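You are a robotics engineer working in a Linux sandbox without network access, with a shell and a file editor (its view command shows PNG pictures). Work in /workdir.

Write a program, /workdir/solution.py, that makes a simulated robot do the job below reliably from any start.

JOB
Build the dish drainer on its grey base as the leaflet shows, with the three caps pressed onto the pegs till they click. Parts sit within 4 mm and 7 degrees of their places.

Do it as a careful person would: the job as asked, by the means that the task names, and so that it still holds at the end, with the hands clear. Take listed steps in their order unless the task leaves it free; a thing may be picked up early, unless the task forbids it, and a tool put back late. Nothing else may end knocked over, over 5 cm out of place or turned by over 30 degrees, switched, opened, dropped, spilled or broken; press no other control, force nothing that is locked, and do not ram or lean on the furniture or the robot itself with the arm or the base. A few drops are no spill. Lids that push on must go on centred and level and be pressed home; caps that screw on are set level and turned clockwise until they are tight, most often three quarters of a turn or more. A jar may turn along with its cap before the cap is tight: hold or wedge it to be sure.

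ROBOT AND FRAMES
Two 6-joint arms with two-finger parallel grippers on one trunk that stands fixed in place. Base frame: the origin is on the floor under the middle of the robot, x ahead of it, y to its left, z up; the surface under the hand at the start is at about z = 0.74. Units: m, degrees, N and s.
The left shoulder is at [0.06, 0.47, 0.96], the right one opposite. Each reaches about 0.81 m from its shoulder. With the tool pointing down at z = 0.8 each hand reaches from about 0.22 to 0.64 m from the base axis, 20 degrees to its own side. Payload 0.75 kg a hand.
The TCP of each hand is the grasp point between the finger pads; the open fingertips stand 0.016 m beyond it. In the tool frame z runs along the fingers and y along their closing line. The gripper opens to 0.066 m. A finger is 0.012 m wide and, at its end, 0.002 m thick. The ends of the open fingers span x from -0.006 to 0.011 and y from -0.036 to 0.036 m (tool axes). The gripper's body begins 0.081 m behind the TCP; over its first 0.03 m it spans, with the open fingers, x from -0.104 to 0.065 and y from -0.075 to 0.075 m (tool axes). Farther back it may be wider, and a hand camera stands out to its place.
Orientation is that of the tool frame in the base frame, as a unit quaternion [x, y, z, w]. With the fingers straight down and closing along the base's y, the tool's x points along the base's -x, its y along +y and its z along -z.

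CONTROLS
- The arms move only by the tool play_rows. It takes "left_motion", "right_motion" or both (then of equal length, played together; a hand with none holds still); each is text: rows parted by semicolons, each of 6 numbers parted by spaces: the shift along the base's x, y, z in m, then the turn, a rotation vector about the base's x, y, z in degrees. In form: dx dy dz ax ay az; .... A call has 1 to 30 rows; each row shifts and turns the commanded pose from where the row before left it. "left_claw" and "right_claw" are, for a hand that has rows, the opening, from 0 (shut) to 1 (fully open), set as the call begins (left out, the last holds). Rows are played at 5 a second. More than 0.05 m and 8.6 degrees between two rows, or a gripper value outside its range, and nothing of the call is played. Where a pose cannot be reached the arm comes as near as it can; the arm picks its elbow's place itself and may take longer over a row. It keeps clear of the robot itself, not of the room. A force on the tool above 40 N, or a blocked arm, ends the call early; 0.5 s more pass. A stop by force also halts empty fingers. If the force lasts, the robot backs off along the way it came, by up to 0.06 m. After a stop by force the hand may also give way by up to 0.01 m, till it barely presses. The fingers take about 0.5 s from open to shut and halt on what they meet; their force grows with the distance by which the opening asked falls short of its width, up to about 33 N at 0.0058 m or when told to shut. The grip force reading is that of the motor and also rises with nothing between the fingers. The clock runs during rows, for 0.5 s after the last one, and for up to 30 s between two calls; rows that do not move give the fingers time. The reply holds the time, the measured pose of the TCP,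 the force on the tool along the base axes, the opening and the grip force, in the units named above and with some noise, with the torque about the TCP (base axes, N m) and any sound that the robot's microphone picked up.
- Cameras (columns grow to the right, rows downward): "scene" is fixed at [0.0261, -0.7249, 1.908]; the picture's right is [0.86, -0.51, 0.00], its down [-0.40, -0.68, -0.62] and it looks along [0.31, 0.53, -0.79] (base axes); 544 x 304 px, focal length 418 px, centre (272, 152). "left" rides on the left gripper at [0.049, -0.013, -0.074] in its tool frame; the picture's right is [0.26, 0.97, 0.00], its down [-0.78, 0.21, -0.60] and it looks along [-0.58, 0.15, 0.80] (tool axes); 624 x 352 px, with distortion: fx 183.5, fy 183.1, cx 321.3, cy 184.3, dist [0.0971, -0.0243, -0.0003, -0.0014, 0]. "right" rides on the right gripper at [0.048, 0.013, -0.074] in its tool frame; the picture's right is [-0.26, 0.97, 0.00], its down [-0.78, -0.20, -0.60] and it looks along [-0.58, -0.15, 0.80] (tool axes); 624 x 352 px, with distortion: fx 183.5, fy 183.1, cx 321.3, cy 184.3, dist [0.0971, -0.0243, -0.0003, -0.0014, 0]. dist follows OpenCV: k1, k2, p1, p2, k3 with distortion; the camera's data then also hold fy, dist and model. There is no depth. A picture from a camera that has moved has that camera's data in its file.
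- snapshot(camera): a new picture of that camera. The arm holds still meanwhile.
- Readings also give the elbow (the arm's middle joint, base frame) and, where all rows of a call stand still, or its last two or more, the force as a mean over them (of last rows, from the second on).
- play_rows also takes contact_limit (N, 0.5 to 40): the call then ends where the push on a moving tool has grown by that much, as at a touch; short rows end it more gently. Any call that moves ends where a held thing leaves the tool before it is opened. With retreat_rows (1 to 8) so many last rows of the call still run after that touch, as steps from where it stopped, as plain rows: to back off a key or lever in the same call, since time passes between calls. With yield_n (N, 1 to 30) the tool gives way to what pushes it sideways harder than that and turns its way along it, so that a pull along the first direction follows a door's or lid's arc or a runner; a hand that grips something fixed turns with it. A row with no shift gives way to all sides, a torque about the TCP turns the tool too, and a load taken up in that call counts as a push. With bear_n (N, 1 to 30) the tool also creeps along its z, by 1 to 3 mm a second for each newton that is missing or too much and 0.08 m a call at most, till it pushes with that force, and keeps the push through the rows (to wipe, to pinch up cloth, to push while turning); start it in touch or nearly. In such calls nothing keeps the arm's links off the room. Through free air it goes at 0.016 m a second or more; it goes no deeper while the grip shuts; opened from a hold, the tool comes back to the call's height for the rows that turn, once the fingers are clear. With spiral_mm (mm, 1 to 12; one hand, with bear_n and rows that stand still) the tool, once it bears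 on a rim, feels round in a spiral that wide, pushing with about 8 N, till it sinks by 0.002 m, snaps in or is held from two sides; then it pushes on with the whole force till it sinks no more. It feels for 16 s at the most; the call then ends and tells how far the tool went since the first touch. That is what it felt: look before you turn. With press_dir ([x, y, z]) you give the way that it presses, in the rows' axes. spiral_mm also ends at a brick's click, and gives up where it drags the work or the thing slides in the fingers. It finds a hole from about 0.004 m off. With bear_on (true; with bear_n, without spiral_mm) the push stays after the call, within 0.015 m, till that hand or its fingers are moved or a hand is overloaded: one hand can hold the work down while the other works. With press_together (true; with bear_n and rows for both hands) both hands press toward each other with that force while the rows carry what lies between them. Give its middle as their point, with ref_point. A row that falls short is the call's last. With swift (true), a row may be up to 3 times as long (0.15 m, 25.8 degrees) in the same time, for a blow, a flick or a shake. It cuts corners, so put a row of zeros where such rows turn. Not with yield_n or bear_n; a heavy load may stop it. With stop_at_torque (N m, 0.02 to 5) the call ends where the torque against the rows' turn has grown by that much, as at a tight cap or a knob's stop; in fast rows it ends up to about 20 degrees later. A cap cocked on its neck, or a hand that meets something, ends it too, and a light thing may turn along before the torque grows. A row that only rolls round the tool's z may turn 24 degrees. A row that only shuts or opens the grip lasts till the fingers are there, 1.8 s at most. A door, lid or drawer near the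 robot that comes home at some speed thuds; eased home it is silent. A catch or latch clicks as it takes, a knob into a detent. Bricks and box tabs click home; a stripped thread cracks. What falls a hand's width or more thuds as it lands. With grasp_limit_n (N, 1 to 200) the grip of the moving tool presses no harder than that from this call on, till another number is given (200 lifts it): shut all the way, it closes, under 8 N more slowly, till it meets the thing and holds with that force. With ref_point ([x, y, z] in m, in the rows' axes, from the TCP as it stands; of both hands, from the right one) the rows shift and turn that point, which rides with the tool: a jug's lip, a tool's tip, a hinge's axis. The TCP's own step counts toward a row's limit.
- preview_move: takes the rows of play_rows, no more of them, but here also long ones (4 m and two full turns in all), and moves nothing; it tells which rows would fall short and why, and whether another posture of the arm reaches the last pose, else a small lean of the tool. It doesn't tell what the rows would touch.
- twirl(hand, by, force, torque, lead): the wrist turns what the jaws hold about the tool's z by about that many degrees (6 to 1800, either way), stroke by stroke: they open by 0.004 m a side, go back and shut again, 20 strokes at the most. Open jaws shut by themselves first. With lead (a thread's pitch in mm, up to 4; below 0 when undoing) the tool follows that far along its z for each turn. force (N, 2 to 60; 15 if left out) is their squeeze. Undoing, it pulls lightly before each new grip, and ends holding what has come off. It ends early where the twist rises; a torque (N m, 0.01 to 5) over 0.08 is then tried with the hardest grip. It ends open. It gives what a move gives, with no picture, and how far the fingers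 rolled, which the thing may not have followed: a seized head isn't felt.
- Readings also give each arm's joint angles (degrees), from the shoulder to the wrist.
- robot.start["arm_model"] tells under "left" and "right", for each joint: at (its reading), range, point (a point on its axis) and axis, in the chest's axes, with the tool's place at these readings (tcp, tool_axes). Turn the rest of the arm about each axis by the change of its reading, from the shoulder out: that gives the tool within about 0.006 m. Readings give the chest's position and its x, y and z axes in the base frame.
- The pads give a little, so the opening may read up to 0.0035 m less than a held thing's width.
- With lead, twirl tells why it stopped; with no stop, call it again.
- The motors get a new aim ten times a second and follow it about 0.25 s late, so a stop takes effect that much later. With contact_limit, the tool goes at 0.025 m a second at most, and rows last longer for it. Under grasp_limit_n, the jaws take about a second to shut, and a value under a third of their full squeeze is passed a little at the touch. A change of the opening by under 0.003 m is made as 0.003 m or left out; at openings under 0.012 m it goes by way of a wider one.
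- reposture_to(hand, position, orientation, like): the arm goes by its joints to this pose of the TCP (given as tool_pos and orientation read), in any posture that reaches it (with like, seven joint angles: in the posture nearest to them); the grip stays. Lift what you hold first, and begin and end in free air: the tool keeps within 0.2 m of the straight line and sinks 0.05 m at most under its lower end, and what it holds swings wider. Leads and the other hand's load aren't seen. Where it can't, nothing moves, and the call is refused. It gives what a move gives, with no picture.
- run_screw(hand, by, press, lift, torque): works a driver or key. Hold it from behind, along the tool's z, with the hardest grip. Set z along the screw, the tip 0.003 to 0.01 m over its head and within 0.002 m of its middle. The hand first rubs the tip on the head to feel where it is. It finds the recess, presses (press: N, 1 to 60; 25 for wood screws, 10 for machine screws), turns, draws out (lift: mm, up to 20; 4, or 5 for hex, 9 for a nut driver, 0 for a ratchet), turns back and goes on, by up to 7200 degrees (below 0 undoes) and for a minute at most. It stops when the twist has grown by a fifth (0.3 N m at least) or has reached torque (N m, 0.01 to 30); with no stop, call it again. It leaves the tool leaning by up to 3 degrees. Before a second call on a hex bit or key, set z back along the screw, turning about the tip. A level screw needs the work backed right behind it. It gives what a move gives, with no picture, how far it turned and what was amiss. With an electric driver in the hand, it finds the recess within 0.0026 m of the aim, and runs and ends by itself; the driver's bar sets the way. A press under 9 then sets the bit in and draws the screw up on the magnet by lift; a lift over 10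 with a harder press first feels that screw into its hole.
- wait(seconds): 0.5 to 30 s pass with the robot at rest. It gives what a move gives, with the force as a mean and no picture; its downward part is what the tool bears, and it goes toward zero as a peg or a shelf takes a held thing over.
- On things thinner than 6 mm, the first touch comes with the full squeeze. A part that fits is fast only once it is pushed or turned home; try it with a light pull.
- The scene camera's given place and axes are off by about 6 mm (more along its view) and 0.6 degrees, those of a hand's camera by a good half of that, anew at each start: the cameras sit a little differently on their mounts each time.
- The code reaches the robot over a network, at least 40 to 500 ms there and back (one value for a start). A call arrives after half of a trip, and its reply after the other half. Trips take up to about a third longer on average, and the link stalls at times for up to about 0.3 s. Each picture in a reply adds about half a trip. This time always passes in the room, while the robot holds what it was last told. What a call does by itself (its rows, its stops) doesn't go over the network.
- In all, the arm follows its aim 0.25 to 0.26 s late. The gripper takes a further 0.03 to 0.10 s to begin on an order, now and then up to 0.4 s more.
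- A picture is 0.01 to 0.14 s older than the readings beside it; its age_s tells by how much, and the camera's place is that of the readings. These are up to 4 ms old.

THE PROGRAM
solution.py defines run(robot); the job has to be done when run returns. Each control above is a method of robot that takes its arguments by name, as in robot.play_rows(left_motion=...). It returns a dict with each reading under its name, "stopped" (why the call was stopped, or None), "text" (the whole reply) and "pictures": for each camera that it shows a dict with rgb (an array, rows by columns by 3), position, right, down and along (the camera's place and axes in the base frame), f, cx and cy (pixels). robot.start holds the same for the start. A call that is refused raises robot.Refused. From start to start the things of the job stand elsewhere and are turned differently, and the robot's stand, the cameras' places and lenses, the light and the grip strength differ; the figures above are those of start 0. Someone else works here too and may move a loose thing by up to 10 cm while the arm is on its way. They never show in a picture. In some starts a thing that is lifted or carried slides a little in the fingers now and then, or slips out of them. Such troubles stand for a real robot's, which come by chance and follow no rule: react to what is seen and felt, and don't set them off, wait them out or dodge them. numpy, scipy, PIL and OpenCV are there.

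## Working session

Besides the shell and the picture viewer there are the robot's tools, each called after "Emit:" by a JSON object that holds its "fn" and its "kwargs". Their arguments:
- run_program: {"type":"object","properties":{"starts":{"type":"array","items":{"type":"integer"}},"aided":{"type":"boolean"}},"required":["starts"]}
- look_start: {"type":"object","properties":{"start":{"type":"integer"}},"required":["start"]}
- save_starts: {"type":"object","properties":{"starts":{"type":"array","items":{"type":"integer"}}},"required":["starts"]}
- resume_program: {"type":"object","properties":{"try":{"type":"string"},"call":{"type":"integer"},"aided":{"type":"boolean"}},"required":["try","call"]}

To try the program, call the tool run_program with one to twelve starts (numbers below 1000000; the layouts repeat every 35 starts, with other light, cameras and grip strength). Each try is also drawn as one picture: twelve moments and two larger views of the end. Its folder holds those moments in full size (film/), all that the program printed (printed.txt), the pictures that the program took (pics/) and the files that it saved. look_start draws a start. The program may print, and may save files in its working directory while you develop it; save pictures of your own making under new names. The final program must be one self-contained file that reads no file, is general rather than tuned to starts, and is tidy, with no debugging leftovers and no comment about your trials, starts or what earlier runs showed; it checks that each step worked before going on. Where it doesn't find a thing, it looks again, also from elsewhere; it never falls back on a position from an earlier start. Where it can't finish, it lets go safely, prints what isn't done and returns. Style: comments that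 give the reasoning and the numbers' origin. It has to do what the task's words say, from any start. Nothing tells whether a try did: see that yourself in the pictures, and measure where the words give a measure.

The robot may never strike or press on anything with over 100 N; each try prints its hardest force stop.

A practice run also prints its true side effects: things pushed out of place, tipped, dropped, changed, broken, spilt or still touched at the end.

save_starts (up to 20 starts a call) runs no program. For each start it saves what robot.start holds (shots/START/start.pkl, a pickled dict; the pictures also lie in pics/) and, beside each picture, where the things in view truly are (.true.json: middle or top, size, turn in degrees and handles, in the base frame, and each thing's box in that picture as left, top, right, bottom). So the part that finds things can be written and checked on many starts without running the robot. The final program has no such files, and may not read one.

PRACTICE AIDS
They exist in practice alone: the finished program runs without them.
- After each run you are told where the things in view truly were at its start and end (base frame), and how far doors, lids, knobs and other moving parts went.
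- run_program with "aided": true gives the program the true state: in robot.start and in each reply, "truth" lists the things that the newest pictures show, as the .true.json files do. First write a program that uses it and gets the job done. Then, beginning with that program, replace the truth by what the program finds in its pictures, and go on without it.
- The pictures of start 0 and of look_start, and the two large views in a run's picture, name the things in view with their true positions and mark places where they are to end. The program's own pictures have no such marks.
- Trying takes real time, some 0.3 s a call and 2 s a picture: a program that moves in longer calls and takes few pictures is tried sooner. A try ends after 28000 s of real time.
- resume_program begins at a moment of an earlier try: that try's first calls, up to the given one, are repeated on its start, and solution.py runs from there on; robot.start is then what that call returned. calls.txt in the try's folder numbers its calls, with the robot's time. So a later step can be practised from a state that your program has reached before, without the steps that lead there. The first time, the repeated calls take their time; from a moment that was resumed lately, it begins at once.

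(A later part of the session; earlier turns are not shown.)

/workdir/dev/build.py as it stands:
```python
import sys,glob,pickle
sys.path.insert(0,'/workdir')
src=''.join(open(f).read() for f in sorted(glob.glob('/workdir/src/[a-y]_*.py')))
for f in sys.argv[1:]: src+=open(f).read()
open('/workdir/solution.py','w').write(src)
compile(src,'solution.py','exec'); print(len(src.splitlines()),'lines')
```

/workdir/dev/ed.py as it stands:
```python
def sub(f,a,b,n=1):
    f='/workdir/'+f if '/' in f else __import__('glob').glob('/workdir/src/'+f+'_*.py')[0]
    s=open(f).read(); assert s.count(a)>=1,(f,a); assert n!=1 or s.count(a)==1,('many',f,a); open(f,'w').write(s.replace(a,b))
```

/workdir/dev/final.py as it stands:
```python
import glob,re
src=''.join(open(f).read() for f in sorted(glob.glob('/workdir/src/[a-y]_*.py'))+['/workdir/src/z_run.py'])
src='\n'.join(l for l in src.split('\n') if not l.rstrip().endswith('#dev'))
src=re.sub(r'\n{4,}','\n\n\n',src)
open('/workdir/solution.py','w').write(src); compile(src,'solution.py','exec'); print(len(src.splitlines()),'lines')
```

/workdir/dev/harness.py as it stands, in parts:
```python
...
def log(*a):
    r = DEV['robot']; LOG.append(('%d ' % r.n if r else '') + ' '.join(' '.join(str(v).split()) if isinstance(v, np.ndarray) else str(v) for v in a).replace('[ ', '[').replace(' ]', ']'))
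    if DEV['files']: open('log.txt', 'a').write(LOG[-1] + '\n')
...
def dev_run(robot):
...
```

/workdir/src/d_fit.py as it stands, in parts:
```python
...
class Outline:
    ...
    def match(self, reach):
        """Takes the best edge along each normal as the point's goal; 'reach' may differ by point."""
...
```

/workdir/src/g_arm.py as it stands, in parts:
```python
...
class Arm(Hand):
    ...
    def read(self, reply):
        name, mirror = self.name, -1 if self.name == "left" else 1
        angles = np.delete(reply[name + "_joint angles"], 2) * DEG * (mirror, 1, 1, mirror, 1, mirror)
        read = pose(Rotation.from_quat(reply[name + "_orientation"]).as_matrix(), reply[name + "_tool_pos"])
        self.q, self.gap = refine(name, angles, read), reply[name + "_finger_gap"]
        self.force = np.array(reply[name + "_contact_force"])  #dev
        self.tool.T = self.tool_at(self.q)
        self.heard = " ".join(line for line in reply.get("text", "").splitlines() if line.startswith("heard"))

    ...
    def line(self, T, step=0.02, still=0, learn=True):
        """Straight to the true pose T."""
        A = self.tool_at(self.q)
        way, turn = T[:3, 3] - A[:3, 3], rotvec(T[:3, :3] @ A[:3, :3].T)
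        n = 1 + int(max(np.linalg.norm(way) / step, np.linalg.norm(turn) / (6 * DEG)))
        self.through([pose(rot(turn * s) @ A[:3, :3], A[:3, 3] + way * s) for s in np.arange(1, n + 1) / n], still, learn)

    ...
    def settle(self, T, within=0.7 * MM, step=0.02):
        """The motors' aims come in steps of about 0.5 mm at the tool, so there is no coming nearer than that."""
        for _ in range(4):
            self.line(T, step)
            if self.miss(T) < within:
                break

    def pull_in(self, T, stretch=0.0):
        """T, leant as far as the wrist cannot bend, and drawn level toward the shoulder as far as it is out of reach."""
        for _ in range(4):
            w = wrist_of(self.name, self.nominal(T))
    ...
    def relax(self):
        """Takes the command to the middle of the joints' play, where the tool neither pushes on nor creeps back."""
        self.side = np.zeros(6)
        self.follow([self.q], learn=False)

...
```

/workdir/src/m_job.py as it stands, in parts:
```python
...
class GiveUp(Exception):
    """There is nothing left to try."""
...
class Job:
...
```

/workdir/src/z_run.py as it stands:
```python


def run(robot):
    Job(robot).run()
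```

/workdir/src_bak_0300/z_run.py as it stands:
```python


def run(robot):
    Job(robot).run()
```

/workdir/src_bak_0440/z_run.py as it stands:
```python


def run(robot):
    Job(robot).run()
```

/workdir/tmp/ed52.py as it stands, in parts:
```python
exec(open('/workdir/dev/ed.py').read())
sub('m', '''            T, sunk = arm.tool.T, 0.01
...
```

```bash
cd /workdir; awk '/INJECT let_go hoop$/{f=1} f{print} /INJECT let_go peg/{exit}' runs/051_start187/log.txt | grep -v "   see\|think\|!! stops so far: [0-9], the hardest at [0-9]* N$\|holes\|confirm" | cut -c1-170 | sed -n 55,125p; python3 - <<'E'
import pickle,numpy as np
L=pickle.load(open('runs/051_start187/log.pkl','rb'))
for n,name,kw,r in L:
    if 384<=n<=392 or 400<=n<=406:
        print(n,name,{k:(v if k.endswith('claw') else v[:60]) for k,v in kw.items()},r.get('right_tool_pos'),r.get('right_finger_gap'),r.get('right_contact_force'))
E
grep -n "fallen\|FALLEN\|def lying\|can_lie" src/*.py | head -50
```

```text
435 righting hoop 300 0 6 162
435 righting hoop 45 1 6 162
435 CK fallen t 601.2
435 PICK right hoop [0.332 -0.369 0.741] reach 0.298 lean 32 q456 45 44 -60
447    WIDE [45.61 0.91] [-0.1 -0.1 0. -0. 0. -2.1]
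449   !! stops so far: 5, the hardest at 50 N | stopped in row 1 (right hand): the force on the tool passed its limit at 50 N (the readings are from after the stop); the 
449 TROUBLE stopped in row 1 (right hand): the force on the tool passed its limit at 50 N (the readings are from after the stop); the commanded pose is now the measured o
449 CK trouble t 620.4
450 righting hoop 300 0 6 162
450 righting hoop 46 1 6 162
450 CK fallen t 621.9
450 PICK right hoop [0.332 -0.369 0.741] reach 0.298 lean 32 q456 43 45 123
457    WIDE [41.1 0.78] [-0.5 -0. 0. -0. -0. 1.5]
462    WIDE [41.61 0.8] [0.4 -0.1 0. -0. -0. 0.5]
463   !! stops so far: 6, the hardest at 50 N | stopped in row 1 (right hand): the force on the tool passed its limit at 48 N (the readings are from after the stop); the 
463 TROUBLE stopped in row 1 (right hand): the force on the tool passed its limit at 48 N (the readings are from after the stop); the commanded pose is now the measured o
463 CK trouble t 640.0
464 righting hoop 300 0 6 162
464 righting hoop 53 1 6 162
464 CK fallen t 641.5
464 PICK right hoop [0.332 -0.369 0.741] reach 0.297 lean 32 q456 46 44 -60
471    WIDE [46.2 0.7] [0.2 -0.1 0. -0. 0. -2.3]
478   !! stops so far: 7, the hardest at 50 N | stopped in row 1 (right hand): the force on the tool passed its limit at 40 N (the readings are from after the stop); the 
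478 TROUBLE stopped in row 1 (right hand): the force on the tool passed its limit at 40 N (the readings are from after the stop); the commanded pose is now the measured o
478 CK trouble t 660.6
479 righting hoop 300 0 6 162
479 righting hoop 55 1 6 162
479 CK fallen t 662.0
479 PICK right hoop [0.332 -0.369 0.741] reach 0.298 lean 32 q456 43 45 123
486    WIDE [42.46 0.79] [-0.7 -0.1 0. -0. -0. 1.2]
489   !! stops so far: 8, the hardest at 50 N | stopped in row 1 (right hand): the force on the tool passed its limit at 45 N (the readings are from after the stop); the 
489 TROUBLE stopped in row 1 (right hand): the force on the tool passed its limit at 45 N (the readings are from after the stop); the commanded pose is now the measured o
489 CK trouble t 677.9
490 righting hoop 300 0 6 162
490 righting hoop 60 2 6 162
490 CK fallen t 679.4
490 PICK right hoop [0.332 -0.369 0.741] reach 0.280 lean 1 q456 -2 27 5
493    WIDE [44.75 0.76] [0.6 0.7 0.1 -0. -0. -3.8]
503    WIDE [42.17 0.7] [0.7 -1.2 0.1 -0. -0. 2.9]
508   shut 0.0116 [-0.9 -1. -1.2 0.2 0.1 0.4]
510 PLACE right hoop [0.309 -0.377 0.743] reach 0.298 lean 0 q456 1 28 -28
516    WIDE [34.16 0.74] [-0.1 1.4 0. 0.5 -0.3 1.1]
519   down [-1.5 0.7 0.2] F [-1.1 -0.2 9.6]
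522 SEARCH close ('hoop', array([0.309, -0.377,  0.743]))
531 CK search t None
531 clues [(0.86, [0.38, -0.413, 0.826])]
531   found hoop [0.307 -0.376 0.743] False up 0.04
531 righting hoop 300 0 6 162
531 righting hoop 34 1 6 162
531 CK fallen t None
531 PICK right hoop [0.307 -0.376 0.743] reach 0.360 lean 33 q456 28 57 114
548   shut 0.0116 [-1.5 0.3 1. 0. -0.1 -0.6]
550 PLACE right hoop [0.344 -0.156 0.768] reach 0.326 lean 55 q456 85 50 -45
556   show [0.018 0.013 0.] 0.35 0.48
562   plunge [-0.1 0. 19.5] 0.1 0 [-0.8 -1.5 13.1] F [-0.8 0.4 2.8] sd [0.3 0.6 0.3 0.6] 
563   plunge [-0.1 0. 19.5] 0.1 0 [-1.5 -1.4 4.8] F [0.5 -1.4 3.3] sd [0.3 0.6 0.3 0.6] 
564   down [-0.3 0.8 0.3] F [-0.8 -1.4 5.7]
565   home [-0. 1.3 1.1] 1.2
569   END [-0.3 1.1 1.3 -1.3 -0.3 -0.1]
569 CK hoop t None
569 route hoop 1.3
569 PICK right hoop [0.539 -0.328 0.745] reach 0.460 lean 21 q456 23 47 -7
586   shut 0.0091 [-0.8 -0.5 -2. -0.1 -0.1 0.]
588 PLACE right hoop [0.334 0.036 0.768] reach 0.513 lean 20 q456 1 47 60
594   show [0.018 -0.013 0.] 0.34 0.39
600   plunge [0.5 0. 18.6] 0.5 0 [-1.1 -0.3 13.4] F [0.9 1.9 2.] sd [0.3 0.3 0.3 0.5] 
601   plunge [0.5 0. 18.6] 0.5 0 [-0.4 -0.3 7.] F [1.4 1.6 2.2] sd [0.3 0.3 0.3 0.5] 
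602   down [-0.2 0.7 0.7] F [1.4 -0.4 5.2]
603   home [0.2 0.5 0.7] 0.8
607   END [-0.2 -1.3 0.7 1.5 -0.2 0.2]
607 CK hoop t None
384 play_rows {'right_motion': '-0.006128 0.002836 -0.021577 0.563335 0.863301 -0.115953;-0.', 'right_claw': np.float64(0.3181818181818182)} [0.331, -0.4843, 0.7687] 0.0206 [1.4, -1.1, 2.6]
385 snapshot {'camera': 'right'} None None None
386 play_rows {'right_motion': '-0.000621 0.008971 -0.009568 -0.002109 0.105373 0.603459;-0.', 'right_claw': np.float64(0.3181818181818182)} [0.3307, -0.4761, 0.7539] 0.0197 [-3.1, -6.9, 20.5]
387 play_rows {'right_motion': '-0.000515 0.002222 -0.001590 -0.156641 0.448850 -0.406486', 'right_claw': np.float64(0.3181818181818182)} [0.3309, -0.4762, 0.7536] 0.0192 [-2.3, -10.0, 25.1]
388 play_rows {'right_motion': '-0.000492 0.002269 -0.001470 -0.137969 0.070511 0.419183', 'right_claw': np.float64(0.3181818181818182)} [0.331, -0.4762, 0.7534] 0.019 [-5.2, -11.1, 27.9]
389 play_rows {'right_motion': '-0.000688 0.002262 -0.001493 -0.035503 -0.082754 0.860961', 'right_claw': np.float64(0.3181818181818182)} [0.3309, -0.4761, 0.7532] 0.0189 [-6.1, -13.8, 33.7]
390 snapshot {'camera': 'right'} None None None
391 play_rows {'right_motion': '-0.000310 0.002428 -0.001309 -0.047451 -0.004192 0.520210', 'right_claw': np.float64(0.3181818181818182)} [0.3304, -0.4761, 0.7541] 0.02 [-0.7, -1.5, 5.8]
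392 play_rows {'right_motion': '0.007997 -0.009352 0.012473 -0.532204 -1.481610 -0.651647;-0', 'right_claw': np.float64(0.3181818181818182)} [0.3324, -0.4921, 0.7912] 0.0206 [3.7, -1.4, -5.4]
400 play_rows {'right_motion': '-0.004749 0.011627 -0.014682 0.285491 0.999152 0.890954;-0.0', 'right_claw': np.float64(0.3181818181818182)} [0.3235, -0.4755, 0.7541] 0.0198 [-2.6, -9.0, 20.1]
401 play_rows {'right_motion': '-0.000546 0.001502 -0.001601 -0.040078 0.047782 0.119458', 'right_claw': np.float64(0.3181818181818182)} [0.3235, -0.4756, 0.7539] 0.0195 [-4.3, -9.5, 24.8]
402 play_rows {'right_motion': '-0.000458 0.001600 -0.001497 -0.081491 0.083759 0.195499', 'right_claw': np.float64(0.3181818181818182)} [0.3235, -0.4757, 0.7537] 0.0191 [-4.5, -10.2, 28.7]
403 play_rows {'right_motion': '-0.000413 0.001646 -0.001415 -0.083280 0.109933 0.214953', 'right_claw': np.float64(0.3181818181818182)} [0.3238, -0.4756, 0.7533] 0.0189 [-4.1, -13.6, 33.6]
404 snapshot {'camera': 'right'} None None None
405 play_rows {'right_motion': '0.000085 0.001781 -0.002263 -0.127753 -0.235267 0.122718', 'right_claw': np.float64(0.3181818181818182)} [0.3227, -0.4756, 0.754] 0.02 [-1.4, -0.4, 6.4]
406 play_rows {'right_motion': '0.007531 -0.009806 0.013089 -0.443166 -1.365219 -0.476536;-0', 'right_claw': np.float64(0.3181818181818182)} [0.3237, -0.4916, 0.7917] 0.0206 [5.2, -0.7, -5.2]
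src/d_fit.py:23:    def fallen(self):
src/i_plan.py:10:    A fallen part has a Kind of its own, with the poses in which it lies on the table ('rest') and topples ('brink')."""
src/i_plan.py:67:def fallen_round(name, radius, height, depth):
src/i_plan.py:76:def fallen_hoop():
src/i_plan.py:83:def fallen_bar(name, quarters):
src/i_plan.py:89:    def lying(quarters, tall):
src/i_plan.py:100:FALLEN = {"peg": fallen_round("peg", 0.007, 0.07, 0.0025), "cap": fallen_round("cap", 0.009, 0.0088, 0.004),
src/i_plan.py:101:          "cup": fallen_round("cup", 0.027, 0.058, 0.01), "hoop": fallen_hoop(),
src/i_plan.py:102:          **{(name, quarters): fallen_bar(name, quarters)
src/i_plan.py:108:    if name in FALLEN:
src/i_plan.py:109:        return KINDS[name] if X[2, 2] > np.cos(25 * DEG) else FALLEN[name]
src/i_plan.py:110:    return FALLEN.get((name, round(np.arctan2(X[2, 1], X[2, 2]) / (np.pi / 2))), KINDS[name])
src/j_scene.py:233:        """One that was lost over a seat may have fallen into it."""
src/j_scene.py:238:    def as_fallen(self, pictures, body):
src/j_scene.py:248:                for X in look_alikes(body, T) if self.can_lie(body, X)]
src/j_scene.py:250:    def can_lie(self, body, X):
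src/j_scene.py:268:        tries += self.as_fallen(pictures, body)
src/k_moves.py:59:    lying = free_spots(scene, body, lying=body.handling.rest) if body.fallen() else []
src/k_moves.py:103:    """The legs that stand a fallen part up, or topple a bar. It may first have to be turned or brought nearer as it lies."""
src/k_moves.py:123:    loose = [body for body in parts if scene.spot_of(body) not in seats and not body.fallen()]
src/m_job.py:283:        if body.shape.boxes and not body.fallen():
src/m_job.py:516:        fallen = body.fallen()
src/m_job.py:517:        arm.through([backed_off(arm, hold, way) for way in (0.006, 0.014, 0.025, 0.04, 0.06, 0.08)[:6 if fallen else 4]])
src/m_job.py:518:        if fallen and not spot.entry:   # it may topple or roll, or have been mistaken end for end
src/m_job.py:575:        """Finds what is missing and stands up what has fallen over, as far as there is room for that now."""
src/m_job.py:578:            fallen = [body for body in self.scene.bodies if body.fallen()]
src/m_job.py:579:            plan = next(((body, legs) for margin in (USUAL, LENIENT) for body in fallen
src/m_job.py:583:            checkpoint(self, "fallen")  #dev
src/m_job.py:593:                for body in filter(Node.fallen, self.scene.parts[to_do[0]]):
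```

```bash
cd /workdir; cat src/i_plan.py; ls runs/051_start187/v03[89]*
```

```text
# ----------------------------------------------------------------------------
# Planning: which hand takes a part how. Costs are squares of how far a hold
# is from an easy one, each in the measure at which it begins to matter.
# ----------------------------------------------------------------------------
class Kind:
    """How a sort of part is handled. 'turns' is in how many headings it looks alike, 'entry' how deep it goes
    into its seat, and 'care' how much more than a pick its seating needs an arm that is not stretched.
    A fallen part has a Kind of its own, with the poses in which it lies on the table ('rest') and topples ('brink')."""

    def __init__(self, name, width, turns, entry, care, span, grasps, rest=None, brink=None):
        self.name, self.shape, self.width, self.entry, self.care = name, SHAPES[name], width * MM, entry * MM, care
        self.rest, self.brink = rest, brink
        self.feet = np.array([(-span / 2, 0, 0), (span / 2, 0, 0)]) * MM
        self.turns = np.array([flat(0, 0, 2 * np.pi * i / turns) for i in range(turns)])
        self.grasps = np.array([G for G, _ in grasps])
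        self.cost = np.array([cost * np.ones(2) for _, cost in grasps]).T     # for the left hand and for the right


def bar_grasps(offsets, yaws=(0,)):
    """Across the bar with the tips 4 mm over its underside. Far off its middle its weight would turn it,
    and with much tilt the camera comes down on it.
    Right by the stand the hand has to lean sideways; the pads then roll the bar till it lies square in them."""
    square = [(pose(pointing(0, tilt), (x * MM, 0, 0.0228)), (x / 42) ** 2 + 0.4 * (tilt < 5) + 2 * (tilt > 35))
              for x in offsets for tilt in (-15, 0, 12, 22, 31, 39)]
    leaning = [(pose(pointing(0, 0, roll), (x * MM, 0, 0.012)) @ shift(0, 0, -0.0164), 20.0)
               for x in (-25, 0) for roll in (-20, 20)]
    return [(flat(0, 0, yaw * DEG) @ G, cost) for yaw in yaws for G, cost in square + leaning]


def hoop_grasps():
    """The sleeve is round, so the hand may roll about it. With little tilt and little roll the camera looks along
    the near leg and the fingers hide the far one. With much tilt the near foot is out of the picture, sooner on the
    side where the camera sits; the more roll, the farther that foot then swings aside unseen if the hoop turns."""
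    grasps = []
    for tilt, roll in itertools.product((-12, 0, 10, 16, 24, 32, 40), range(-36, 37, 9)):
        unseen = tilt + np.array([roll, -roll]) / 3.6 > 19.5
        cost = ((tilt - 12) / 25) ** 2 + 3 * (tilt < 5 and abs(roll) < 18) + unseen * (2.5 + (roll / 13) ** 2)
        grasps.append((pose(pointing(0, tilt, roll), (0, 0, 0.0925)), cost))
    return grasps


KINDS = {kind.name: kind for kind in (
    Kind("bearer", 20, 2, 9, 1, 190, bar_grasps((-55, -40, -20, 0, 20, 40))),
    Kind("hoop rail", 22, 2, 15, 1, 240, bar_grasps((-65, -45, -25, 0, 25, 45))),
    Kind("peg rail", 22, 1, 15, 1, 240, bar_grasps((-65, -45, -25, 0, 25, 45), (0, 180))),
    Kind("hoop", 13, 2, 17, 2, 76, hoop_grasps()),
    # A low grip leaves the foot less lever against the pads; from a steep one the foot is hidden.
    Kind("peg", 14, 24, 17, 2, 0,
         [(pose(pointing(0, tilt), (0, 0, z * MM)), ((tilt - 28) / 15) ** 2 + (z - 66) / 50)
          for tilt in (12, 20, 28, 35, 42, 49) for z in (66, 86)]),
    # A cap is lower than the fingertips are long, so it is taken by their last 13 mm.
    Kind("cap", 18, 24, 12, 1, 0,
         [(pose(pointing(0, tilt), (0, 0, 0.0085)) @ shift(-0.0034, 0, -0.011), ((tilt - 18) / 25) ** 2)
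          for tilt in (-28, -15, 0, 11, 20, 28, 36, 43)]
         + [(pose(pointing(0, tilt), (0, 0, 0.0115)) @ shift(-0.0005, 0, -0.0135), 8.0) for tilt in (43, 49, 54)]),
    Kind("cup", 54, 24, 15, 1, 0,
         [(pose(pointing(0, tilt), (0, 0, 0.076)), ((tilt - 12) / 30) ** 2) for tilt in (-28, -15, 0, 12, 22, 31, 39)]))}


def by_the_tips(R, point, depth):
    """The grasp in which the middle of the fingers' ends is that far beyond the point."""
    return pose(R, point) @ shift(-0.0034, 0, depth - 0.0164)


def fallen_round(name, radius, height, depth):
    """A hand that takes a lying part leaning by some 45 degrees, stands it up by leaning as much the other way.
    One that is upside down is first laid on its side. 'height' is where on its axis it is taken."""
    kind, rest = KINDS[name], shift(-height, 0, radius) @ pose(rot([0, 90 * DEG, 0]))
    grasps = [(by_the_tips(pointing(0, side * tilt), (0, 0, height), depth), 0.0)
              for side in (1, -1) for tilt in (20, 38, 45, 53, 62, 90, 127, 135, 142)]
    return Kind(name, kind.width / MM, 24, kind.entry / MM, 1, 0, grasps, rest)


def fallen_hoop():
    """The sleeve lies 6 mm over the table, so the hand may lean by 20 degrees at most to take it."""
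    grasps = [(by_the_tips(pointing(0, 0, side * roll), (0, 0, 0.0915), depth * MM), (8 - depth) / 2)
              for side in (1, -1) for roll, depth in ((15, 8), (35, 8), (55, 5), (70, 2), (78, 3), (88, 4))]
    return Kind("hoop", 13, 2, 17, 1, 76, grasps, shift(0, 0.05, 0.003) @ pose(rot([88 * DEG, 0, 0])))


def fallen_bar(name, quarters):
    """A bar that has rolled by quarter turns cannot be set upright with a finger under it. It is taken by the last
    8 mm of the fingers, and set on an edge 5 degrees past its balance; any farther and the hand would touch the table."""
    sizes, side = (SHAPES[name].boxes[0][1][1] * 2, 0.026 if name == "bearer" else 0.028), np.sign(quarters)
    wide, tall = sizes[::-1] if quarters % 2 else sizes

    def lying(quarters, tall):
        return shift(0, 0, tall / 2) @ pose(rot([quarters * np.pi / 2, 0, 0])) @ shift(0, 0, -sizes[1] / 2)

    offsets = (-30, 30) if name == "bearer" and quarters % 2 else (-30, 0, 30)     # no finger goes into the middle notch
    grasps = [(inv(lying(quarters, tall)) @ by_the_tips(pointing(yaw, tilt), (x * MM, 0, tall), 0.008), (x / 40) ** 2)
              for yaw in (0, 180) for tilt in (0, 8, 20, 32) for x in offsets]
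    edge = shift(0, -side * tall / 2, 0)
    brink = edge @ pose(rot([side * (np.arctan(tall / wide) - 5 * DEG), 0, 0])) @ inv(edge) @ lying(quarters - side, wide)
    return Kind(name, wide / MM, 1, 0, 1, 0, grasps, lying(quarters, tall), shift(0, 0, -MM) @ brink)


FALLEN = {"peg": fallen_round("peg", 0.007, 0.07, 0.0025), "cap": fallen_round("cap", 0.009, 0.0088, 0.004),
          "cup": fallen_round("cup", 0.027, 0.058, 0.01), "hoop": fallen_hoop(),
          **{(name, quarters): fallen_bar(name, quarters)
             for name in ("bearer", "hoop rail", "peg rail") for quarters in (-2, -1, 1, 2)}}


def handling(name, X):
    """How a part in the pose X is handled."""
    if name in FALLEN:
        return KINDS[name] if X[2, 2] > np.cos(25 * DEG) else FALLEN[name]
    return FALLEN.get((name, round(np.arctan2(X[2, 1], X[2, 2]) / (np.pi / 2))), KINDS[name])


# The leaflet's steps in their order, with the seats in the tray's frame: bearers on its floor, rails 15 mm deep
# in their notches, hoops and pegs down in their holes, caps 12 mm over the pegs' tips, the cup on its pin.
STEPS = (("bearer", [flat(x, 0, 90 * DEG, 0.006) for x in (-0.12, 0.12)]),
         ("hoop rail", [shift(0, y, 0.017) for y in (-0.076, 0)]),
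         ("peg rail", [shift(0, 0.076, 0.017)]),
         ("hoop", [flat(0.048 * i, -0.038, 90 * DEG, 0.028) for i in range(-2, 3)]),
         ("peg", [shift(x, 0.076, 0.028) for x in (-0.096, -0.036, 0.024)]),
         ("cap", [shift(x, 0.076, 0.126) for x in (-0.096, -0.036, 0.024)]),
         ("cup", [shift(0.108, 0.076, 0.045)]))


# The room that the hand has to have. Where that leaves no way, it may brush a thing and go nearer its joints' ends.
USUAL, LENIENT = 0.0015, -0.002


def beyond(value, limit, measure):
    return (np.maximum(value - limit, 0) / measure) ** 2


def strain(arm, T, care=1.0, lenient=False):
    """The cost of tool poses; infinite out of reach, near a joint's end or near the straight wrist."""
    _, shoulder, _, roll, bend, spin = np.moveaxis(arm.angles_for(T), -1, 0) / DEG
    wrist = wrist_of(arm.name, arm.nominal(T))
    reach = np.maximum(np.linalg.norm(wrist, axis=-1), np.linalg.norm(wrist + 0.025 * UP, axis=-1))
    lean = np.arccos(np.clip(-T[..., 2, 2], -1, 1)) / DEG
    cost = (care * (beyond(reach, 0.5, 0.045) + beyond(reach, REACH, 0.002)) + beyond(-reach, -0.3, 0.07)
            + beyond(shoulder, 65, 1) + beyond(-bend, -45, 15) + (roll / 50) ** 2 + beyond(np.abs(spin), 90, 40)
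            + (lean / 32) ** 2 + beyond(lean, 60, 10))
    for failed in arm.failed:   # holds within some 5 cm and 25 degrees of one that has failed are shunned
        cost = cost + 8 * np.exp(-((((T - failed) * (1, 1, 1, 12)) / 0.6) ** 2).sum((-2, -1)))
    possible = ((reach < REACH + 0.008 + 0.004 * lenient) & (reach > 0.17) & (shoulder < 69 + lenient)
                & (bend > 18 - 9 * lenient) & (bend < 118 + 4 * lenient)
                & (np.abs(roll) < 80 + 6 * lenient) & (np.abs(spin) < 155 + 10 * lenient))
    return np.where(possible, cost, np.inf)


class Obstacles:
    """Bodies, given as shapes with their poses, together with the table and the robot's own stand."""

    def __init__(self, bodies):
        self.bodies = [(shape, T) for shape, T in bodies]
        balls = [np.c_[apply(T, shape.bulk[:, :3]), shape.bulk[:, 3]] for shape, T in self.bodies]
        self.balls = np.vstack(balls or np.zeros((1, 4)))

    def clearance(self, poses, gap, load=None):
        """How near the hand comes to anything in these poses. 'load' is the hull of what it carries."""
        hulls = fingers(round(gap / MM)) + PALM + ([] if load is None else [load])
        planes, firsts = np.vstack([h.planes for h in hulls]), np.cumsum([0] + [len(h.planes) for h in hulls[:-1]])
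        least, poses = 0.05, np.array(poses)
        for T in poses:
            balls = self.balls[np.linalg.norm(self.balls[:, :3] - T[:3, 3] + 0.06 * T[:3, 2], axis=1) < 0.22]
            if len(balls):
                outside = np.maximum.reduceat(apply(inv(T), balls[:, :3]) @ planes[:, :3].T + planes[:, 3], firsts, axis=1)
                least = min(least, (outside.min(1) - balls[:, 3]).min())
        # Corners against faces. Heights are known better than places, hence the 4 mm to their credit.
        corners = np.vstack([apply(T, np.vstack([h.corners for h in hulls])) for T in poses])
        least = min(least, corners[:, 2].min() - TABLE_Z + 0.004)
        for shape, T in self.bodies:
            local = apply(inv(T), corners[corners[:, 2] < T[2, 3] + shape.high[2] + 0.04])
            for low, high, _ in shape.boxes if len(local) else ():
                least = min(least, np.maximum(low - local, local - high).max(1).min() + 0.004)
        # The robot keeps the whole box round the gripper off its stand, by these limits (from preview_move),
        # and each arm's foot is about 0.1 m in radius.
        x, y, z = np.vstack([corners] + [apply(T, PALM_BOX) for T in poses]).T
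        feet = np.hypot(x - SHOULDER["left"][0], np.abs(y) - SHOULDER["left"][1])[:len(corners)]
        return min(least, np.maximum(x - 0.152, z - 0.88).min(), np.maximum(x - 0.175, z - 0.835).min(), feet.min() - 0.11)


def backed_off(arm, T, way):
    """The empty hand leaves a hold along its fingers for 25 mm, then upward."""
    return arm.pull_in(shift(0, 0, max(way - 0.025, 0)) @ T @ shift(0, 0, -min(way, 0.025)), 0.012 * (way < 0.03))


def load_hull(shape, in_tool):
    box = np.array(list(itertools.product(*zip(np.maximum(shape.low, (-1, -1, 0)), np.minimum(shape.high, (1, 1, 0.11))))))
    return Hull(apply(in_tool, box) / MM)


class Site:
    """A pose of a part, and the cost of holding it there by arm, turn and grasp. Room is checked on demand."""

    def __init__(self, arms, kind, X, obstacles=None, seated=False, grasps=None, margin=USUAL):
        self.arms, self.kind, self.obstacles, self.margin = list(arms), kind, obstacles, margin
        self.grasps = kind.grasps if grasps is None else grasps
        self.holds = X @ kind.turns[:, None] @ self.grasps
        self.cost = np.array([strain(arm, self.holds, kind.care if seated else 1.0, margin == LENIENT) for arm in self.arms])
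        self.checked = np.isinf(self.cost)

    def check(self, a, grasp):
        """Whether the cheapest turn for this arm and grasp has been checked; if not, it is now."""
        turn = self.cost[a, :, grasp].argmin()
        if self.checked[a, turn, grasp]:
            return True
        arm, T, kind = self.arms[a], self.holds[turn, grasp], self.kind
        room = self.obstacles.clearance([T], kind.width + 0.008)
        if room > self.margin:
            leaving = [backed_off(arm, T, way) for way in (0.012, 0.025, 0.05, 0.09)]
            room = min(room, self.obstacles.clearance(leaving, kind.width + 0.008))
        if room > self.margin:
            lifted = [arm.pull_in(shift(0, 0, up) @ T, 0.01 * (up < 0.04)) for up in (0.012, 0.03, 0.055, 0.085, 0.12)]
            room = min(room, self.obstacles.clearance(lifted, kind.width))
        if room > self.margin and np.linalg.norm(lifted[-1][:2, 3] - T[:2, 3]) > 0.003:
            load = load_hull(kind.shape, inv(self.grasps[grasp]))
            room = min(room, self.obstacles.clearance(lifted[1:], kind.width, load) + 0.002)
        self.cost[a, turn, grasp] += beyond(-room, -0.008, 0.003) if room > self.margin else np.inf
        self.checked[a, turn, grasp] = True
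        return False

    def best_hold(self):
        """Its cost and its turn."""
        while True:
            a, turn, grasp = np.unravel_index(self.cost.argmin(), self.cost.shape)
            if self.check(a, grasp):
                return self.cost[a, turn, grasp], self.kind.turns[turn]


def best_legs(start, end, relays=(), tolls=(), limit=np.inf, fewest=1):
    """The cheapest way to carry a part from site to site, in up to three legs by way of the relays. It is sought as if
    there were room everywhere, and anew whenever a hold on it turns out tight. Returns the cost and the legs,
    each as arm, grasp in the part's frame and number of the relay (None for the end)."""
    sites, kind = [*relays, start, end], start.kind
    cost = np.array([site.cost.min(1).ravel() for site in sites])
    grasping = kind.cost.ravel()
    for _ in range(2500):
        held, laid = [cost[-2] + grasping], []
        for _ in range(2 * bool(relays)):
            laid.append((held[-1] + cost[:-2]).min(1) + tolls)
            held.append((laid[-1][:, None] + cost[:-2]).min(0) + grasping)
        totals = (np.array(held) + cost[-1]).min(1)
        last = fewest - 1 + totals[fewest - 1:].argmin()
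        if totals[last] >= limit:
            break
        legs, to = [], -1
        for leg in range(last, -1, -1):
            hold = (held[leg] + cost[to]).argmin()
            source = (laid[leg - 1] + cost[:-2, hold]).argmin() if leg else -2
            legs.insert(0, (source, to, *divmod(hold, len(kind.grasps))))
            to = source
        holds = sorted((i, a, grasp) for source, to, a, grasp in legs for i in (source, to))
        tight = next((i for i, a, grasp in holds if not sites[i].check(a, grasp)), None)
        if tight is None:
            return totals[last], [(start.arms[a], kind.turns[sites[source].cost[a, :, grasp].argmin()] @ kind.grasps[grasp],
                                   None if to < 0 else to) for source, to, a, grasp in legs]
        cost[tight] = sites[tight].cost.min(1).ravel()
    return np.inf, []
runs/051_start187/v0381.jpg
runs/051_start187/v0383.jpg
runs/051_start187/v0385.jpg
runs/051_start187/v0390.jpg
runs/051_start187/v0394.jpg
runs/051_start187/v0399.jpg
```

```bash
cd /workdir; grep -n "settle(" src/*.py; cat > tmp/forces.py <<'E'
import pickle,glob,numpy as np,re
allf=[]
for d in sorted(glob.glob('runs/050_*')+glob.glob('runs/046_*')+glob.glob('runs/049_*')+glob.glob('runs/051_start212')):
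    try: L=pickle.load(open(d+'/log.pkl','rb'))
    except Exception: continue
    txt=open(d+'/log.txt').read().split('\n')
    # calls between PICK and shut
    spans=[];a=None
    for l in txt:
        m=re.match(r'(\d+) +(\w+)',l)
        if not m: continue
        if m[2]=='PICK': a=int(m[1]); what=l[:60]
        if m[2] in('shut','TROUBLE') and a is not None: spans.append((a,int(m[1]),what)); a=None
    for a,b,what in spans:
        for n,name,kw,r in L:
            if a<n<b and name=='play_rows':
                h='left' if 'left_motion' in kw else 'right'
                f=np.linalg.norm(r[h+'_contact_force']); allf.append(f)
                if f>14: print(d[-12:],n,b-n,what,r[h+'_contact_force'],r[h+'_tool_pos'][2])
print(len(allf),np.percentile(allf,[50,90,99,99.9]))
E
python3 tmp/forces.py | tail -60
```

```text
src/g_arm.py:104:    def settle(self, T, within=0.7 * MM, step=0.02):
src/j_scene.py:122:    def settle(self, body):
src/m_job.py:235:                scene.settle(body)
src/m_job.py:262:                arm.settle(T, 1.5 * MM)
src/m_job.py:265:            arm.settle(body.world() @ G, 1.0 * MM)
src/m_job.py:523:        scene.settle(body)
050_start183 637 2 624 PICK right cap [0.59 -0.105 0.74] reach 0.576 lean 20 q4 [-12.7, -10.0, 2.2] 0.763
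050_start183 638 1 624 PICK right cap [0.59 -0.105 0.74] reach 0.576 lean 20 q4 [15.5, 10.7, -5.1] 0.7638
050_start184 71 10 64 PICK left cap [0.268 -0.122 0.74] reach 0.563 lean 20 q45 [6.0, -13.0, -4.2] 0.7809
050_start184 74 7 64 PICK left cap [0.268 -0.122 0.74] reach 0.563 lean 20 q45 [-4.4, 13.6, 2.9] 0.7561
050_start184 77 4 64 PICK left cap [0.268 -0.122 0.74] reach 0.563 lean 20 q45 [6.1, -14.8, -5.1] 0.7595
050_start184 78 3 64 PICK left cap [0.268 -0.122 0.74] reach 0.563 lean 20 q45 [6.2, -14.6, -4.3] 0.7589
050_start184 334 15 333 PICK right hoop [0.54 -0.396 0.745] reach 0.468 lean 29  [8.7, -11.4, 4.5] 1.0799
050_start184 754 16 753 PICK left cap [0.549 0.542 0.74] reach 0.474 lean 11 q45 [-10.4, -11.8, -7.8] 1.0763
050_start185 48 3 37 PICK right cap [0.608 -0.172 0.74] reach 0.565 lean 20 q4 [-10.8, -8.9, 2.4] 0.7603
050_start185 49 2 37 PICK right cap [0.608 -0.172 0.74] reach 0.565 lean 20 q4 [13.0, 8.1, -4.6] 0.7623
050_start185 166 5 153 PICK right bearer [0.454 0.009 0.746] reach 0.576 lean 1 [9.4, 15.1, -4.7] 0.7719
050_start185 170 1 153 PICK right bearer [0.454 0.009 0.746] reach 0.576 lean 1 [10.9, 15.0, -3.7] 0.7701
050_start185 512 5 505 PICK right hoop [0.65 -0.293 0.745] reach 0.558 lean 18  [14.9, 3.5, -1.1] 0.8609
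050_start185 515 2 505 PICK right hoop [0.65 -0.293 0.745] reach 0.558 lean 18  [-13.1, -5.2, 0.6] 0.8382
050_start185 554 13 552 PICK right hoop [0.651 -0.249 0.745] reach 0.572 lean 18 [-13.6, -5.0, -1.2] 0.9113
050_start185 558 9 552 PICK right hoop [0.651 -0.249 0.745] reach 0.572 lean 18 [15.5, 5.8, -2.1] 0.8562
050_start185 563 4 552 PICK right hoop [0.651 -0.249 0.745] reach 0.572 lean 18 [-12.9, -6.0, 1.1] 0.8403
050_start185 566 1 552 PICK right hoop [0.651 -0.249 0.745] reach 0.572 lean 18 [-14.1, -5.4, 0.5] 0.8383
050_start186 132 16 131 PICK right bearer [0.274 0.027 0.751] reach 0.516 lean 8 [-6.4, 11.5, -6.6] 1.079
050_start186 136 12 131 PICK right bearer [0.274 0.027 0.751] reach 0.516 lean 8 [-6.2, -13.6, -8.2] 1.0884
050_start186 758 11 752 PICK right cap [0.603 -0.104 0.74] reach 0.586 lean 20 q [11.8, 8.5, -3.7] 0.7823
050_start186 760 9 752 PICK right cap [0.603 -0.104 0.74] reach 0.586 lean 20 q [16.8, 9.6, -4.1] 0.7799
050_start186 762 7 752 PICK right cap [0.603 -0.104 0.74] reach 0.586 lean 20 q [-14.9, -11.0, 2.7] 0.7602
050_start186 765 4 752 PICK right cap [0.603 -0.104 0.74] reach 0.586 lean 20 q [16.3, 10.1, -4.2] 0.7605
050_start186 766 3 752 PICK right cap [0.603 -0.104 0.74] reach 0.586 lean 20 q [-12.1, -9.0, 2.6] 0.7598
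050_start186 767 2 752 PICK right cap [0.603 -0.104 0.74] reach 0.586 lean 20 q [-15.9, -9.5, 2.6] 0.7582
050_start186 768 1 752 PICK right cap [0.603 -0.104 0.74] reach 0.586 lean 20 q [15.7, 10.8, -4.9] 0.7591
050_start187 223 11 222 PICK right hoop [0.536 -0.283 0.745] reach 0.467 lean 21 [12.2, -12.9, 5.7] 1.0785
050_start188 127 7 120 PICK right bearer [0.388 -0.009 0.746] reach 0.547 lean  [8.4, 11.2, -4.8] 0.7884
050_start188 128 6 120 PICK right bearer [0.388 -0.009 0.746] reach 0.547 lean  [7.2, 11.9, -3.9] 0.7887
050_start211 41 11 37 PICK left cup [0.419 -0.116 0.74] reach 0.585 lean 31 q45 [-8.9, 12.3, -0.6] 0.8855
050_start211 46 6 37 PICK left cup [0.419 -0.116 0.74] reach 0.585 lean 31 q45 [-8.9, 14.4, 1.8] 0.8192
050_start211 48 4 37 PICK left cup [0.419 -0.116 0.74] reach 0.585 lean 31 q45 [11.6, -16.2, -3.5] 0.8191
050_start211 49 3 37 PICK left cup [0.419 -0.116 0.74] reach 0.585 lean 31 q45 [11.5, -15.3, -3.4] 0.8201
050_start211 50 2 37 PICK left cup [0.419 -0.116 0.74] reach 0.585 lean 31 q45 [11.1, -15.9, -3.0] 0.8191
050_start211 51 1 37 PICK left cup [0.419 -0.116 0.74] reach 0.585 lean 31 q45 [-9.1, 14.2, 2.7] 0.8195
050_start211 380 5 372 PICK right hoop [0.577 -0.339 0.745] reach 0.525 lean 29 [13.1, 6.1, -1.9] 0.8622
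050_start211 451 14 449 PICK right hoop [0.573 -0.295 0.745] reach 0.502 lean 18 [13.3, 5.9, -1.2] 0.9137
050_start211 504 6 496 PICK right hoop [0.569 -0.251 0.745] reach 0.518 lean 18 [12.3, 7.0, -1.7] 0.8404
050_start211 557 1 544 PICK right hoop [0.566 -0.207 0.745] reach 0.524 lean 16 [12.6, 6.6, -2.7] 0.838
050_start211 804 14 802 PICK right cap [0.697 -0.154 0.74] reach 0.572 lean 43 q [-15.6, -7.7, -1.0] 0.9255
050_start211 807 11 802 PICK right cap [0.697 -0.154 0.74] reach 0.572 lean 43 q [-13.6, -4.6, 3.5] 0.7708
050_start211 808 10 802 PICK right cap [0.697 -0.154 0.74] reach 0.572 lean 43 q [13.2, 7.0, -5.3] 0.7749
050_start211 811 7 802 PICK right cap [0.697 -0.154 0.74] reach 0.572 lean 43 q [-16.3, -7.0, 4.1] 0.7547
050_start211 812 6 802 PICK right cap [0.697 -0.154 0.74] reach 0.572 lean 43 q [-15.8, -7.8, 4.2] 0.7556
050_start211 813 5 802 PICK right cap [0.697 -0.154 0.74] reach 0.572 lean 43 q [15.7, 7.1, -7.1] 0.758
050_start211 814 4 802 PICK right cap [0.697 -0.154 0.74] reach 0.572 lean 43 q [13.0, 5.6, -6.8] 0.7581
050_start211 817 1 802 PICK right cap [0.697 -0.154 0.74] reach 0.572 lean 43 q [-14.1, -7.5, 4.2] 0.756
050_start211 846 16 845 PICK left cup [0.559 0.455 0.74] reach 0.470 lean 22 q45 [-8.5, -11.8, -4.6] 1.0778
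050_start212 63 16 62 PICK left bearer [0.476 0.478 0.74] reach 0.459 lean 15 q [7.3, 11.9, 5.0] 1.081
050_start212 104 1 93 PICK right bearer [0.38 -0.009 0.746] reach 0.532 lean 12 [7.1, 11.9, -4.3] 0.7672
050_start212 274 12 273 PICK right hoop [0.505 -0.426 0.745] reach 0.417 lean 29 [11.2, -12.7, 6.5] 1.0781
050_start212 603 11 601 PICK right cap [0.57 -0.095 0.74] reach 0.545 lean 28 q4 [-10.8, -9.7, -2.2] 0.9352
050_start212 611 3 601 PICK right cap [0.57 -0.095 0.74] reach 0.545 lean 28 q4 [11.5, 9.3, -5.5] 0.7566
050_start212 612 2 601 PICK right cap [0.57 -0.095 0.74] reach 0.545 lean 28 q4 [11.8, 7.8, -4.8] 0.7574
050_start213 42 11 37 PICK left bearer [0.432 0.346 0.74] reach 0.462 lean 15 q [-12.2, 3.8, -5.9] 1.0776
050_start213 712 4 702 PICK right cap [0.529 -0.095 0.74] reach 0.527 lean 28 q [11.2, 7.1, -6.7] 0.7681
051_start212 65 15 64 PICK left bearer [0.475 0.478 0.74] reach 0.459 lean 15 q [10.0, 13.7, 6.3] 1.0802
051_start212 863 1 850 PICK right cap [0.57 -0.094 0.74] reach 0.546 lean 28 q4 [11.5, 9.5, -4.3] 0.7579
5866 [ 5.89024616 11.69422792 16.84718076 21.39574605]
```

```bash
cd /workdir; sed -i "s/f=np.linalg.norm(r\[h+'_contact_force'\])/f=r[h+'_contact_force'][2]/; s/if f>14/if f>8.5/" tmp/forces.py; python3 tmp/forces.py | tail -40
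```

```text
046_start153 1533 6 1525 PICK right hoop [0.317 -0.503 0.772] reach 0.472 lean 3 [7.7, 1.8, 8.9] 0.7544
046_start153 1536 3 1525 PICK right hoop [0.317 -0.503 0.772] reach 0.472 lean 3 [-3.8, -2.2, 12.8] 0.7543
046_start153 1537 2 1525 PICK right hoop [0.317 -0.503 0.772] reach 0.472 lean 3 [-3.6, -2.9, 15.4] 0.7541
046_start153 1538 1 1525 PICK right hoop [0.317 -0.503 0.772] reach 0.472 lean 3 [11.2, -3.2, 19.5] 0.7536
046_start153 1549 9 1540 PICK right hoop [0.318 -0.505 0.772] reach 0.419 lean 2 [3.1, 2.3, 16.4] 0.7563
046_start153 1550 8 1540 PICK right hoop [0.318 -0.505 0.772] reach 0.419 lean 2 [2.8, 1.6, 19.2] 0.7563
046_start153 1551 7 1540 PICK right hoop [0.318 -0.505 0.772] reach 0.419 lean 2 [5.0, 4.1, 19.9] 0.7562
046_start153 1552 6 1540 PICK right hoop [0.318 -0.505 0.772] reach 0.419 lean 2 [3.6, 3.3, 22.3] 0.7561
046_start153 1555 3 1540 PICK right hoop [0.318 -0.505 0.772] reach 0.419 lean 2 [-8.4, 6.3, 20.1] 0.7559
046_start153 1556 2 1540 PICK right hoop [0.318 -0.505 0.772] reach 0.419 lean 2 [5.0, 6.1, 21.6] 0.7558
046_start153 1557 1 1540 PICK right hoop [0.318 -0.505 0.772] reach 0.419 lean 2 [4.6, 6.4, 21.3] 0.7558
5866 [ 1.5     3.4     4.5    19.2405]
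```

```bash
cd /workdir; python3 - <<'E'
exec(open('/workdir/dev/ed.py').read())
sub('g', '''so there is no coming nearer than that."""
        for _ in range(4):
            self.line(T, step)
''', '''so there is no coming nearer than that.
        The joints' friction reads as up to 8 N upward; more is a finger that stands on something."""
        for _ in range(4):
            learnt = self.bias.copy(), self.wide.copy()
            self.line(T, step)
            if self.force[2] > 12:
                self.bias, self.wide = learnt
                return self.relax()
''')
sub('g', '''"_contact_force"])  #dev''', '''"_contact_force"])''')
E
cat > dev/main_short.py <<'E'
class Enough(BaseException): pass
def run(robot):
    def build(self): raise GiveUp('enough')
    Job.build = build
    dev_run(robot)
E
echo 051_start187/ck0381.pkl > dev/resume.txt; ls runs/051_start187/ck0381.pkl; python3 dev/build.py dev/harness.py dev/main_short.py
```

```text
runs/051_start187/ck0381.pkl
3122 lines
```

Emit:
{"fn": "resume_program", "kwargs": {"try": "051_start187", "call": 381, "aided": true}}

```text
start 187: the program ran to its end; ended at 581 s after 42 calls; force stops 0; side effects: none; picture: runs/052_start187/film.png
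truly, at the start (base frame, m): drainer base middle [0.389, -0.059, 0.75], turned -87.0 degrees; notched bearer middle [0.45, 0.352, 0.753], turned -97.0 degrees; notched bearer middle [0.351, 0.444, 0.753], turned 83.0 degrees; hoop rail middle [0.413, 0.151, 0.754], turned -3.0 degrees; hoop rail middle [0.421, 0.206, 0.754], turned 1.0 degrees; peg rail middle [0.429, 0.266, 0.761], turned 0.0 degrees; plate hoop middle [0.54, -0.287, 0.794], turned -86.0 degrees; plate hoop middle [0.543, -0.331, 0.794], turned -86.0 degrees; plate hoop middle [0.546, -0.374, 0.794], turned -86.0 degrees; plate hoop middle [0.549, -0.418, 0.794], turned -86.0 degrees; plate hoop middle [0.552, -0.462, 0.794], turned -86.0 degrees; glass peg middle [0.449, -0.315, 0.8], turned -86.0 degrees; glass peg middle [0.453, -0.381, 0.8], turned -86.0 degrees; glass peg middle [0.458, -0.447, 0.8], turned -86.0 degrees; cutlery cup middle [0.313, -0.281, 0.785], turned 21.0 degrees; peg cap middle [0.325, -0.538, 0.749], turned -95.0 degrees
truly, at the end (base frame, m): drainer base middle [0.381, -0.06, 0.75], turned -87.0 degrees; notched bearer middle [0.375, 0.06, 0.759], turned -87.0 degrees; notched bearer middle [0.388, -0.18, 0.759], turned 93.0 degrees; hoop rail middle [0.306, -0.064, 0.771], turned 93.0 degrees; hoop rail middle [0.382, -0.06, 0.771], turned -87.0 degrees; peg rail middle [0.458, -0.056, 0.778], turned -87.0 degrees; plate hoop middle [0.349, -0.158, 0.817], turned -87.0 degrees; plate hoop middle [0.543, -0.33, 0.794], turned -86.0 degrees; plate hoop middle [0.546, -0.374, 0.794], turned -86.0 degrees; plate hoop middle [0.549, -0.418, 0.794], turned -86.0 degrees; plate hoop middle [0.552, -0.462, 0.794], turned -86.0 degrees; glass peg middle [0.449,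 -0.315, 0.8], turned -86.0 degrees; glass peg middle [0.453, -0.381, 0.8], turned -86.0 degrees; glass peg middle [0.458, -0.447, 0.8], turned -86.0 degrees; cutlery cup middle [0.313, -0.281, 0.785], turned 21.0 degrees; peg cap middle [0.325, -0.538, 0.749], turned -95.0 degrees
Giving up: enough. Not in place: hoop, hoop, hoop, hoop, peg, peg, peg, cap, cap, cap, cup.
423 JUDGE BAD br0.3 br0.7 hl0.9 hl1.0 pl1.2 hp0.9 hp261.1 hp294.0 hp329.5 hp366.9 pg236.3 pg301.9 pg367.7 cp195.1 calls 423 t 580.5 cpu 6
```

```bash
cd /workdir; rm -rf src_bak_0622; cp -r src src_bak_0622; python3 dev/final.py; python3 dev/lint.py; cp solution.py tmp/final_0622.py; grep -n "log(\|checkpoint\|#dev\|open(\|pickle\|truth" solution.py; grep -n -i "start [0-9]\|trial\|earlier run\|tried \|debug" solution.py
```

```text
2974 lines
2975 lines; {120: 38, 125: 0, 130: 0, 135: 0, 140: 0}
407:        log = np.log(self.smooth + 6)
1213:# outline from above is tried at every place and heading.
2281:        if least > best[0] - RELAY or tried > (5 if best[0] < HOPELESS else 15):
2486:        """Takes a picture. The body is also tried farther from where it was: it may have slid in the fingers.
```

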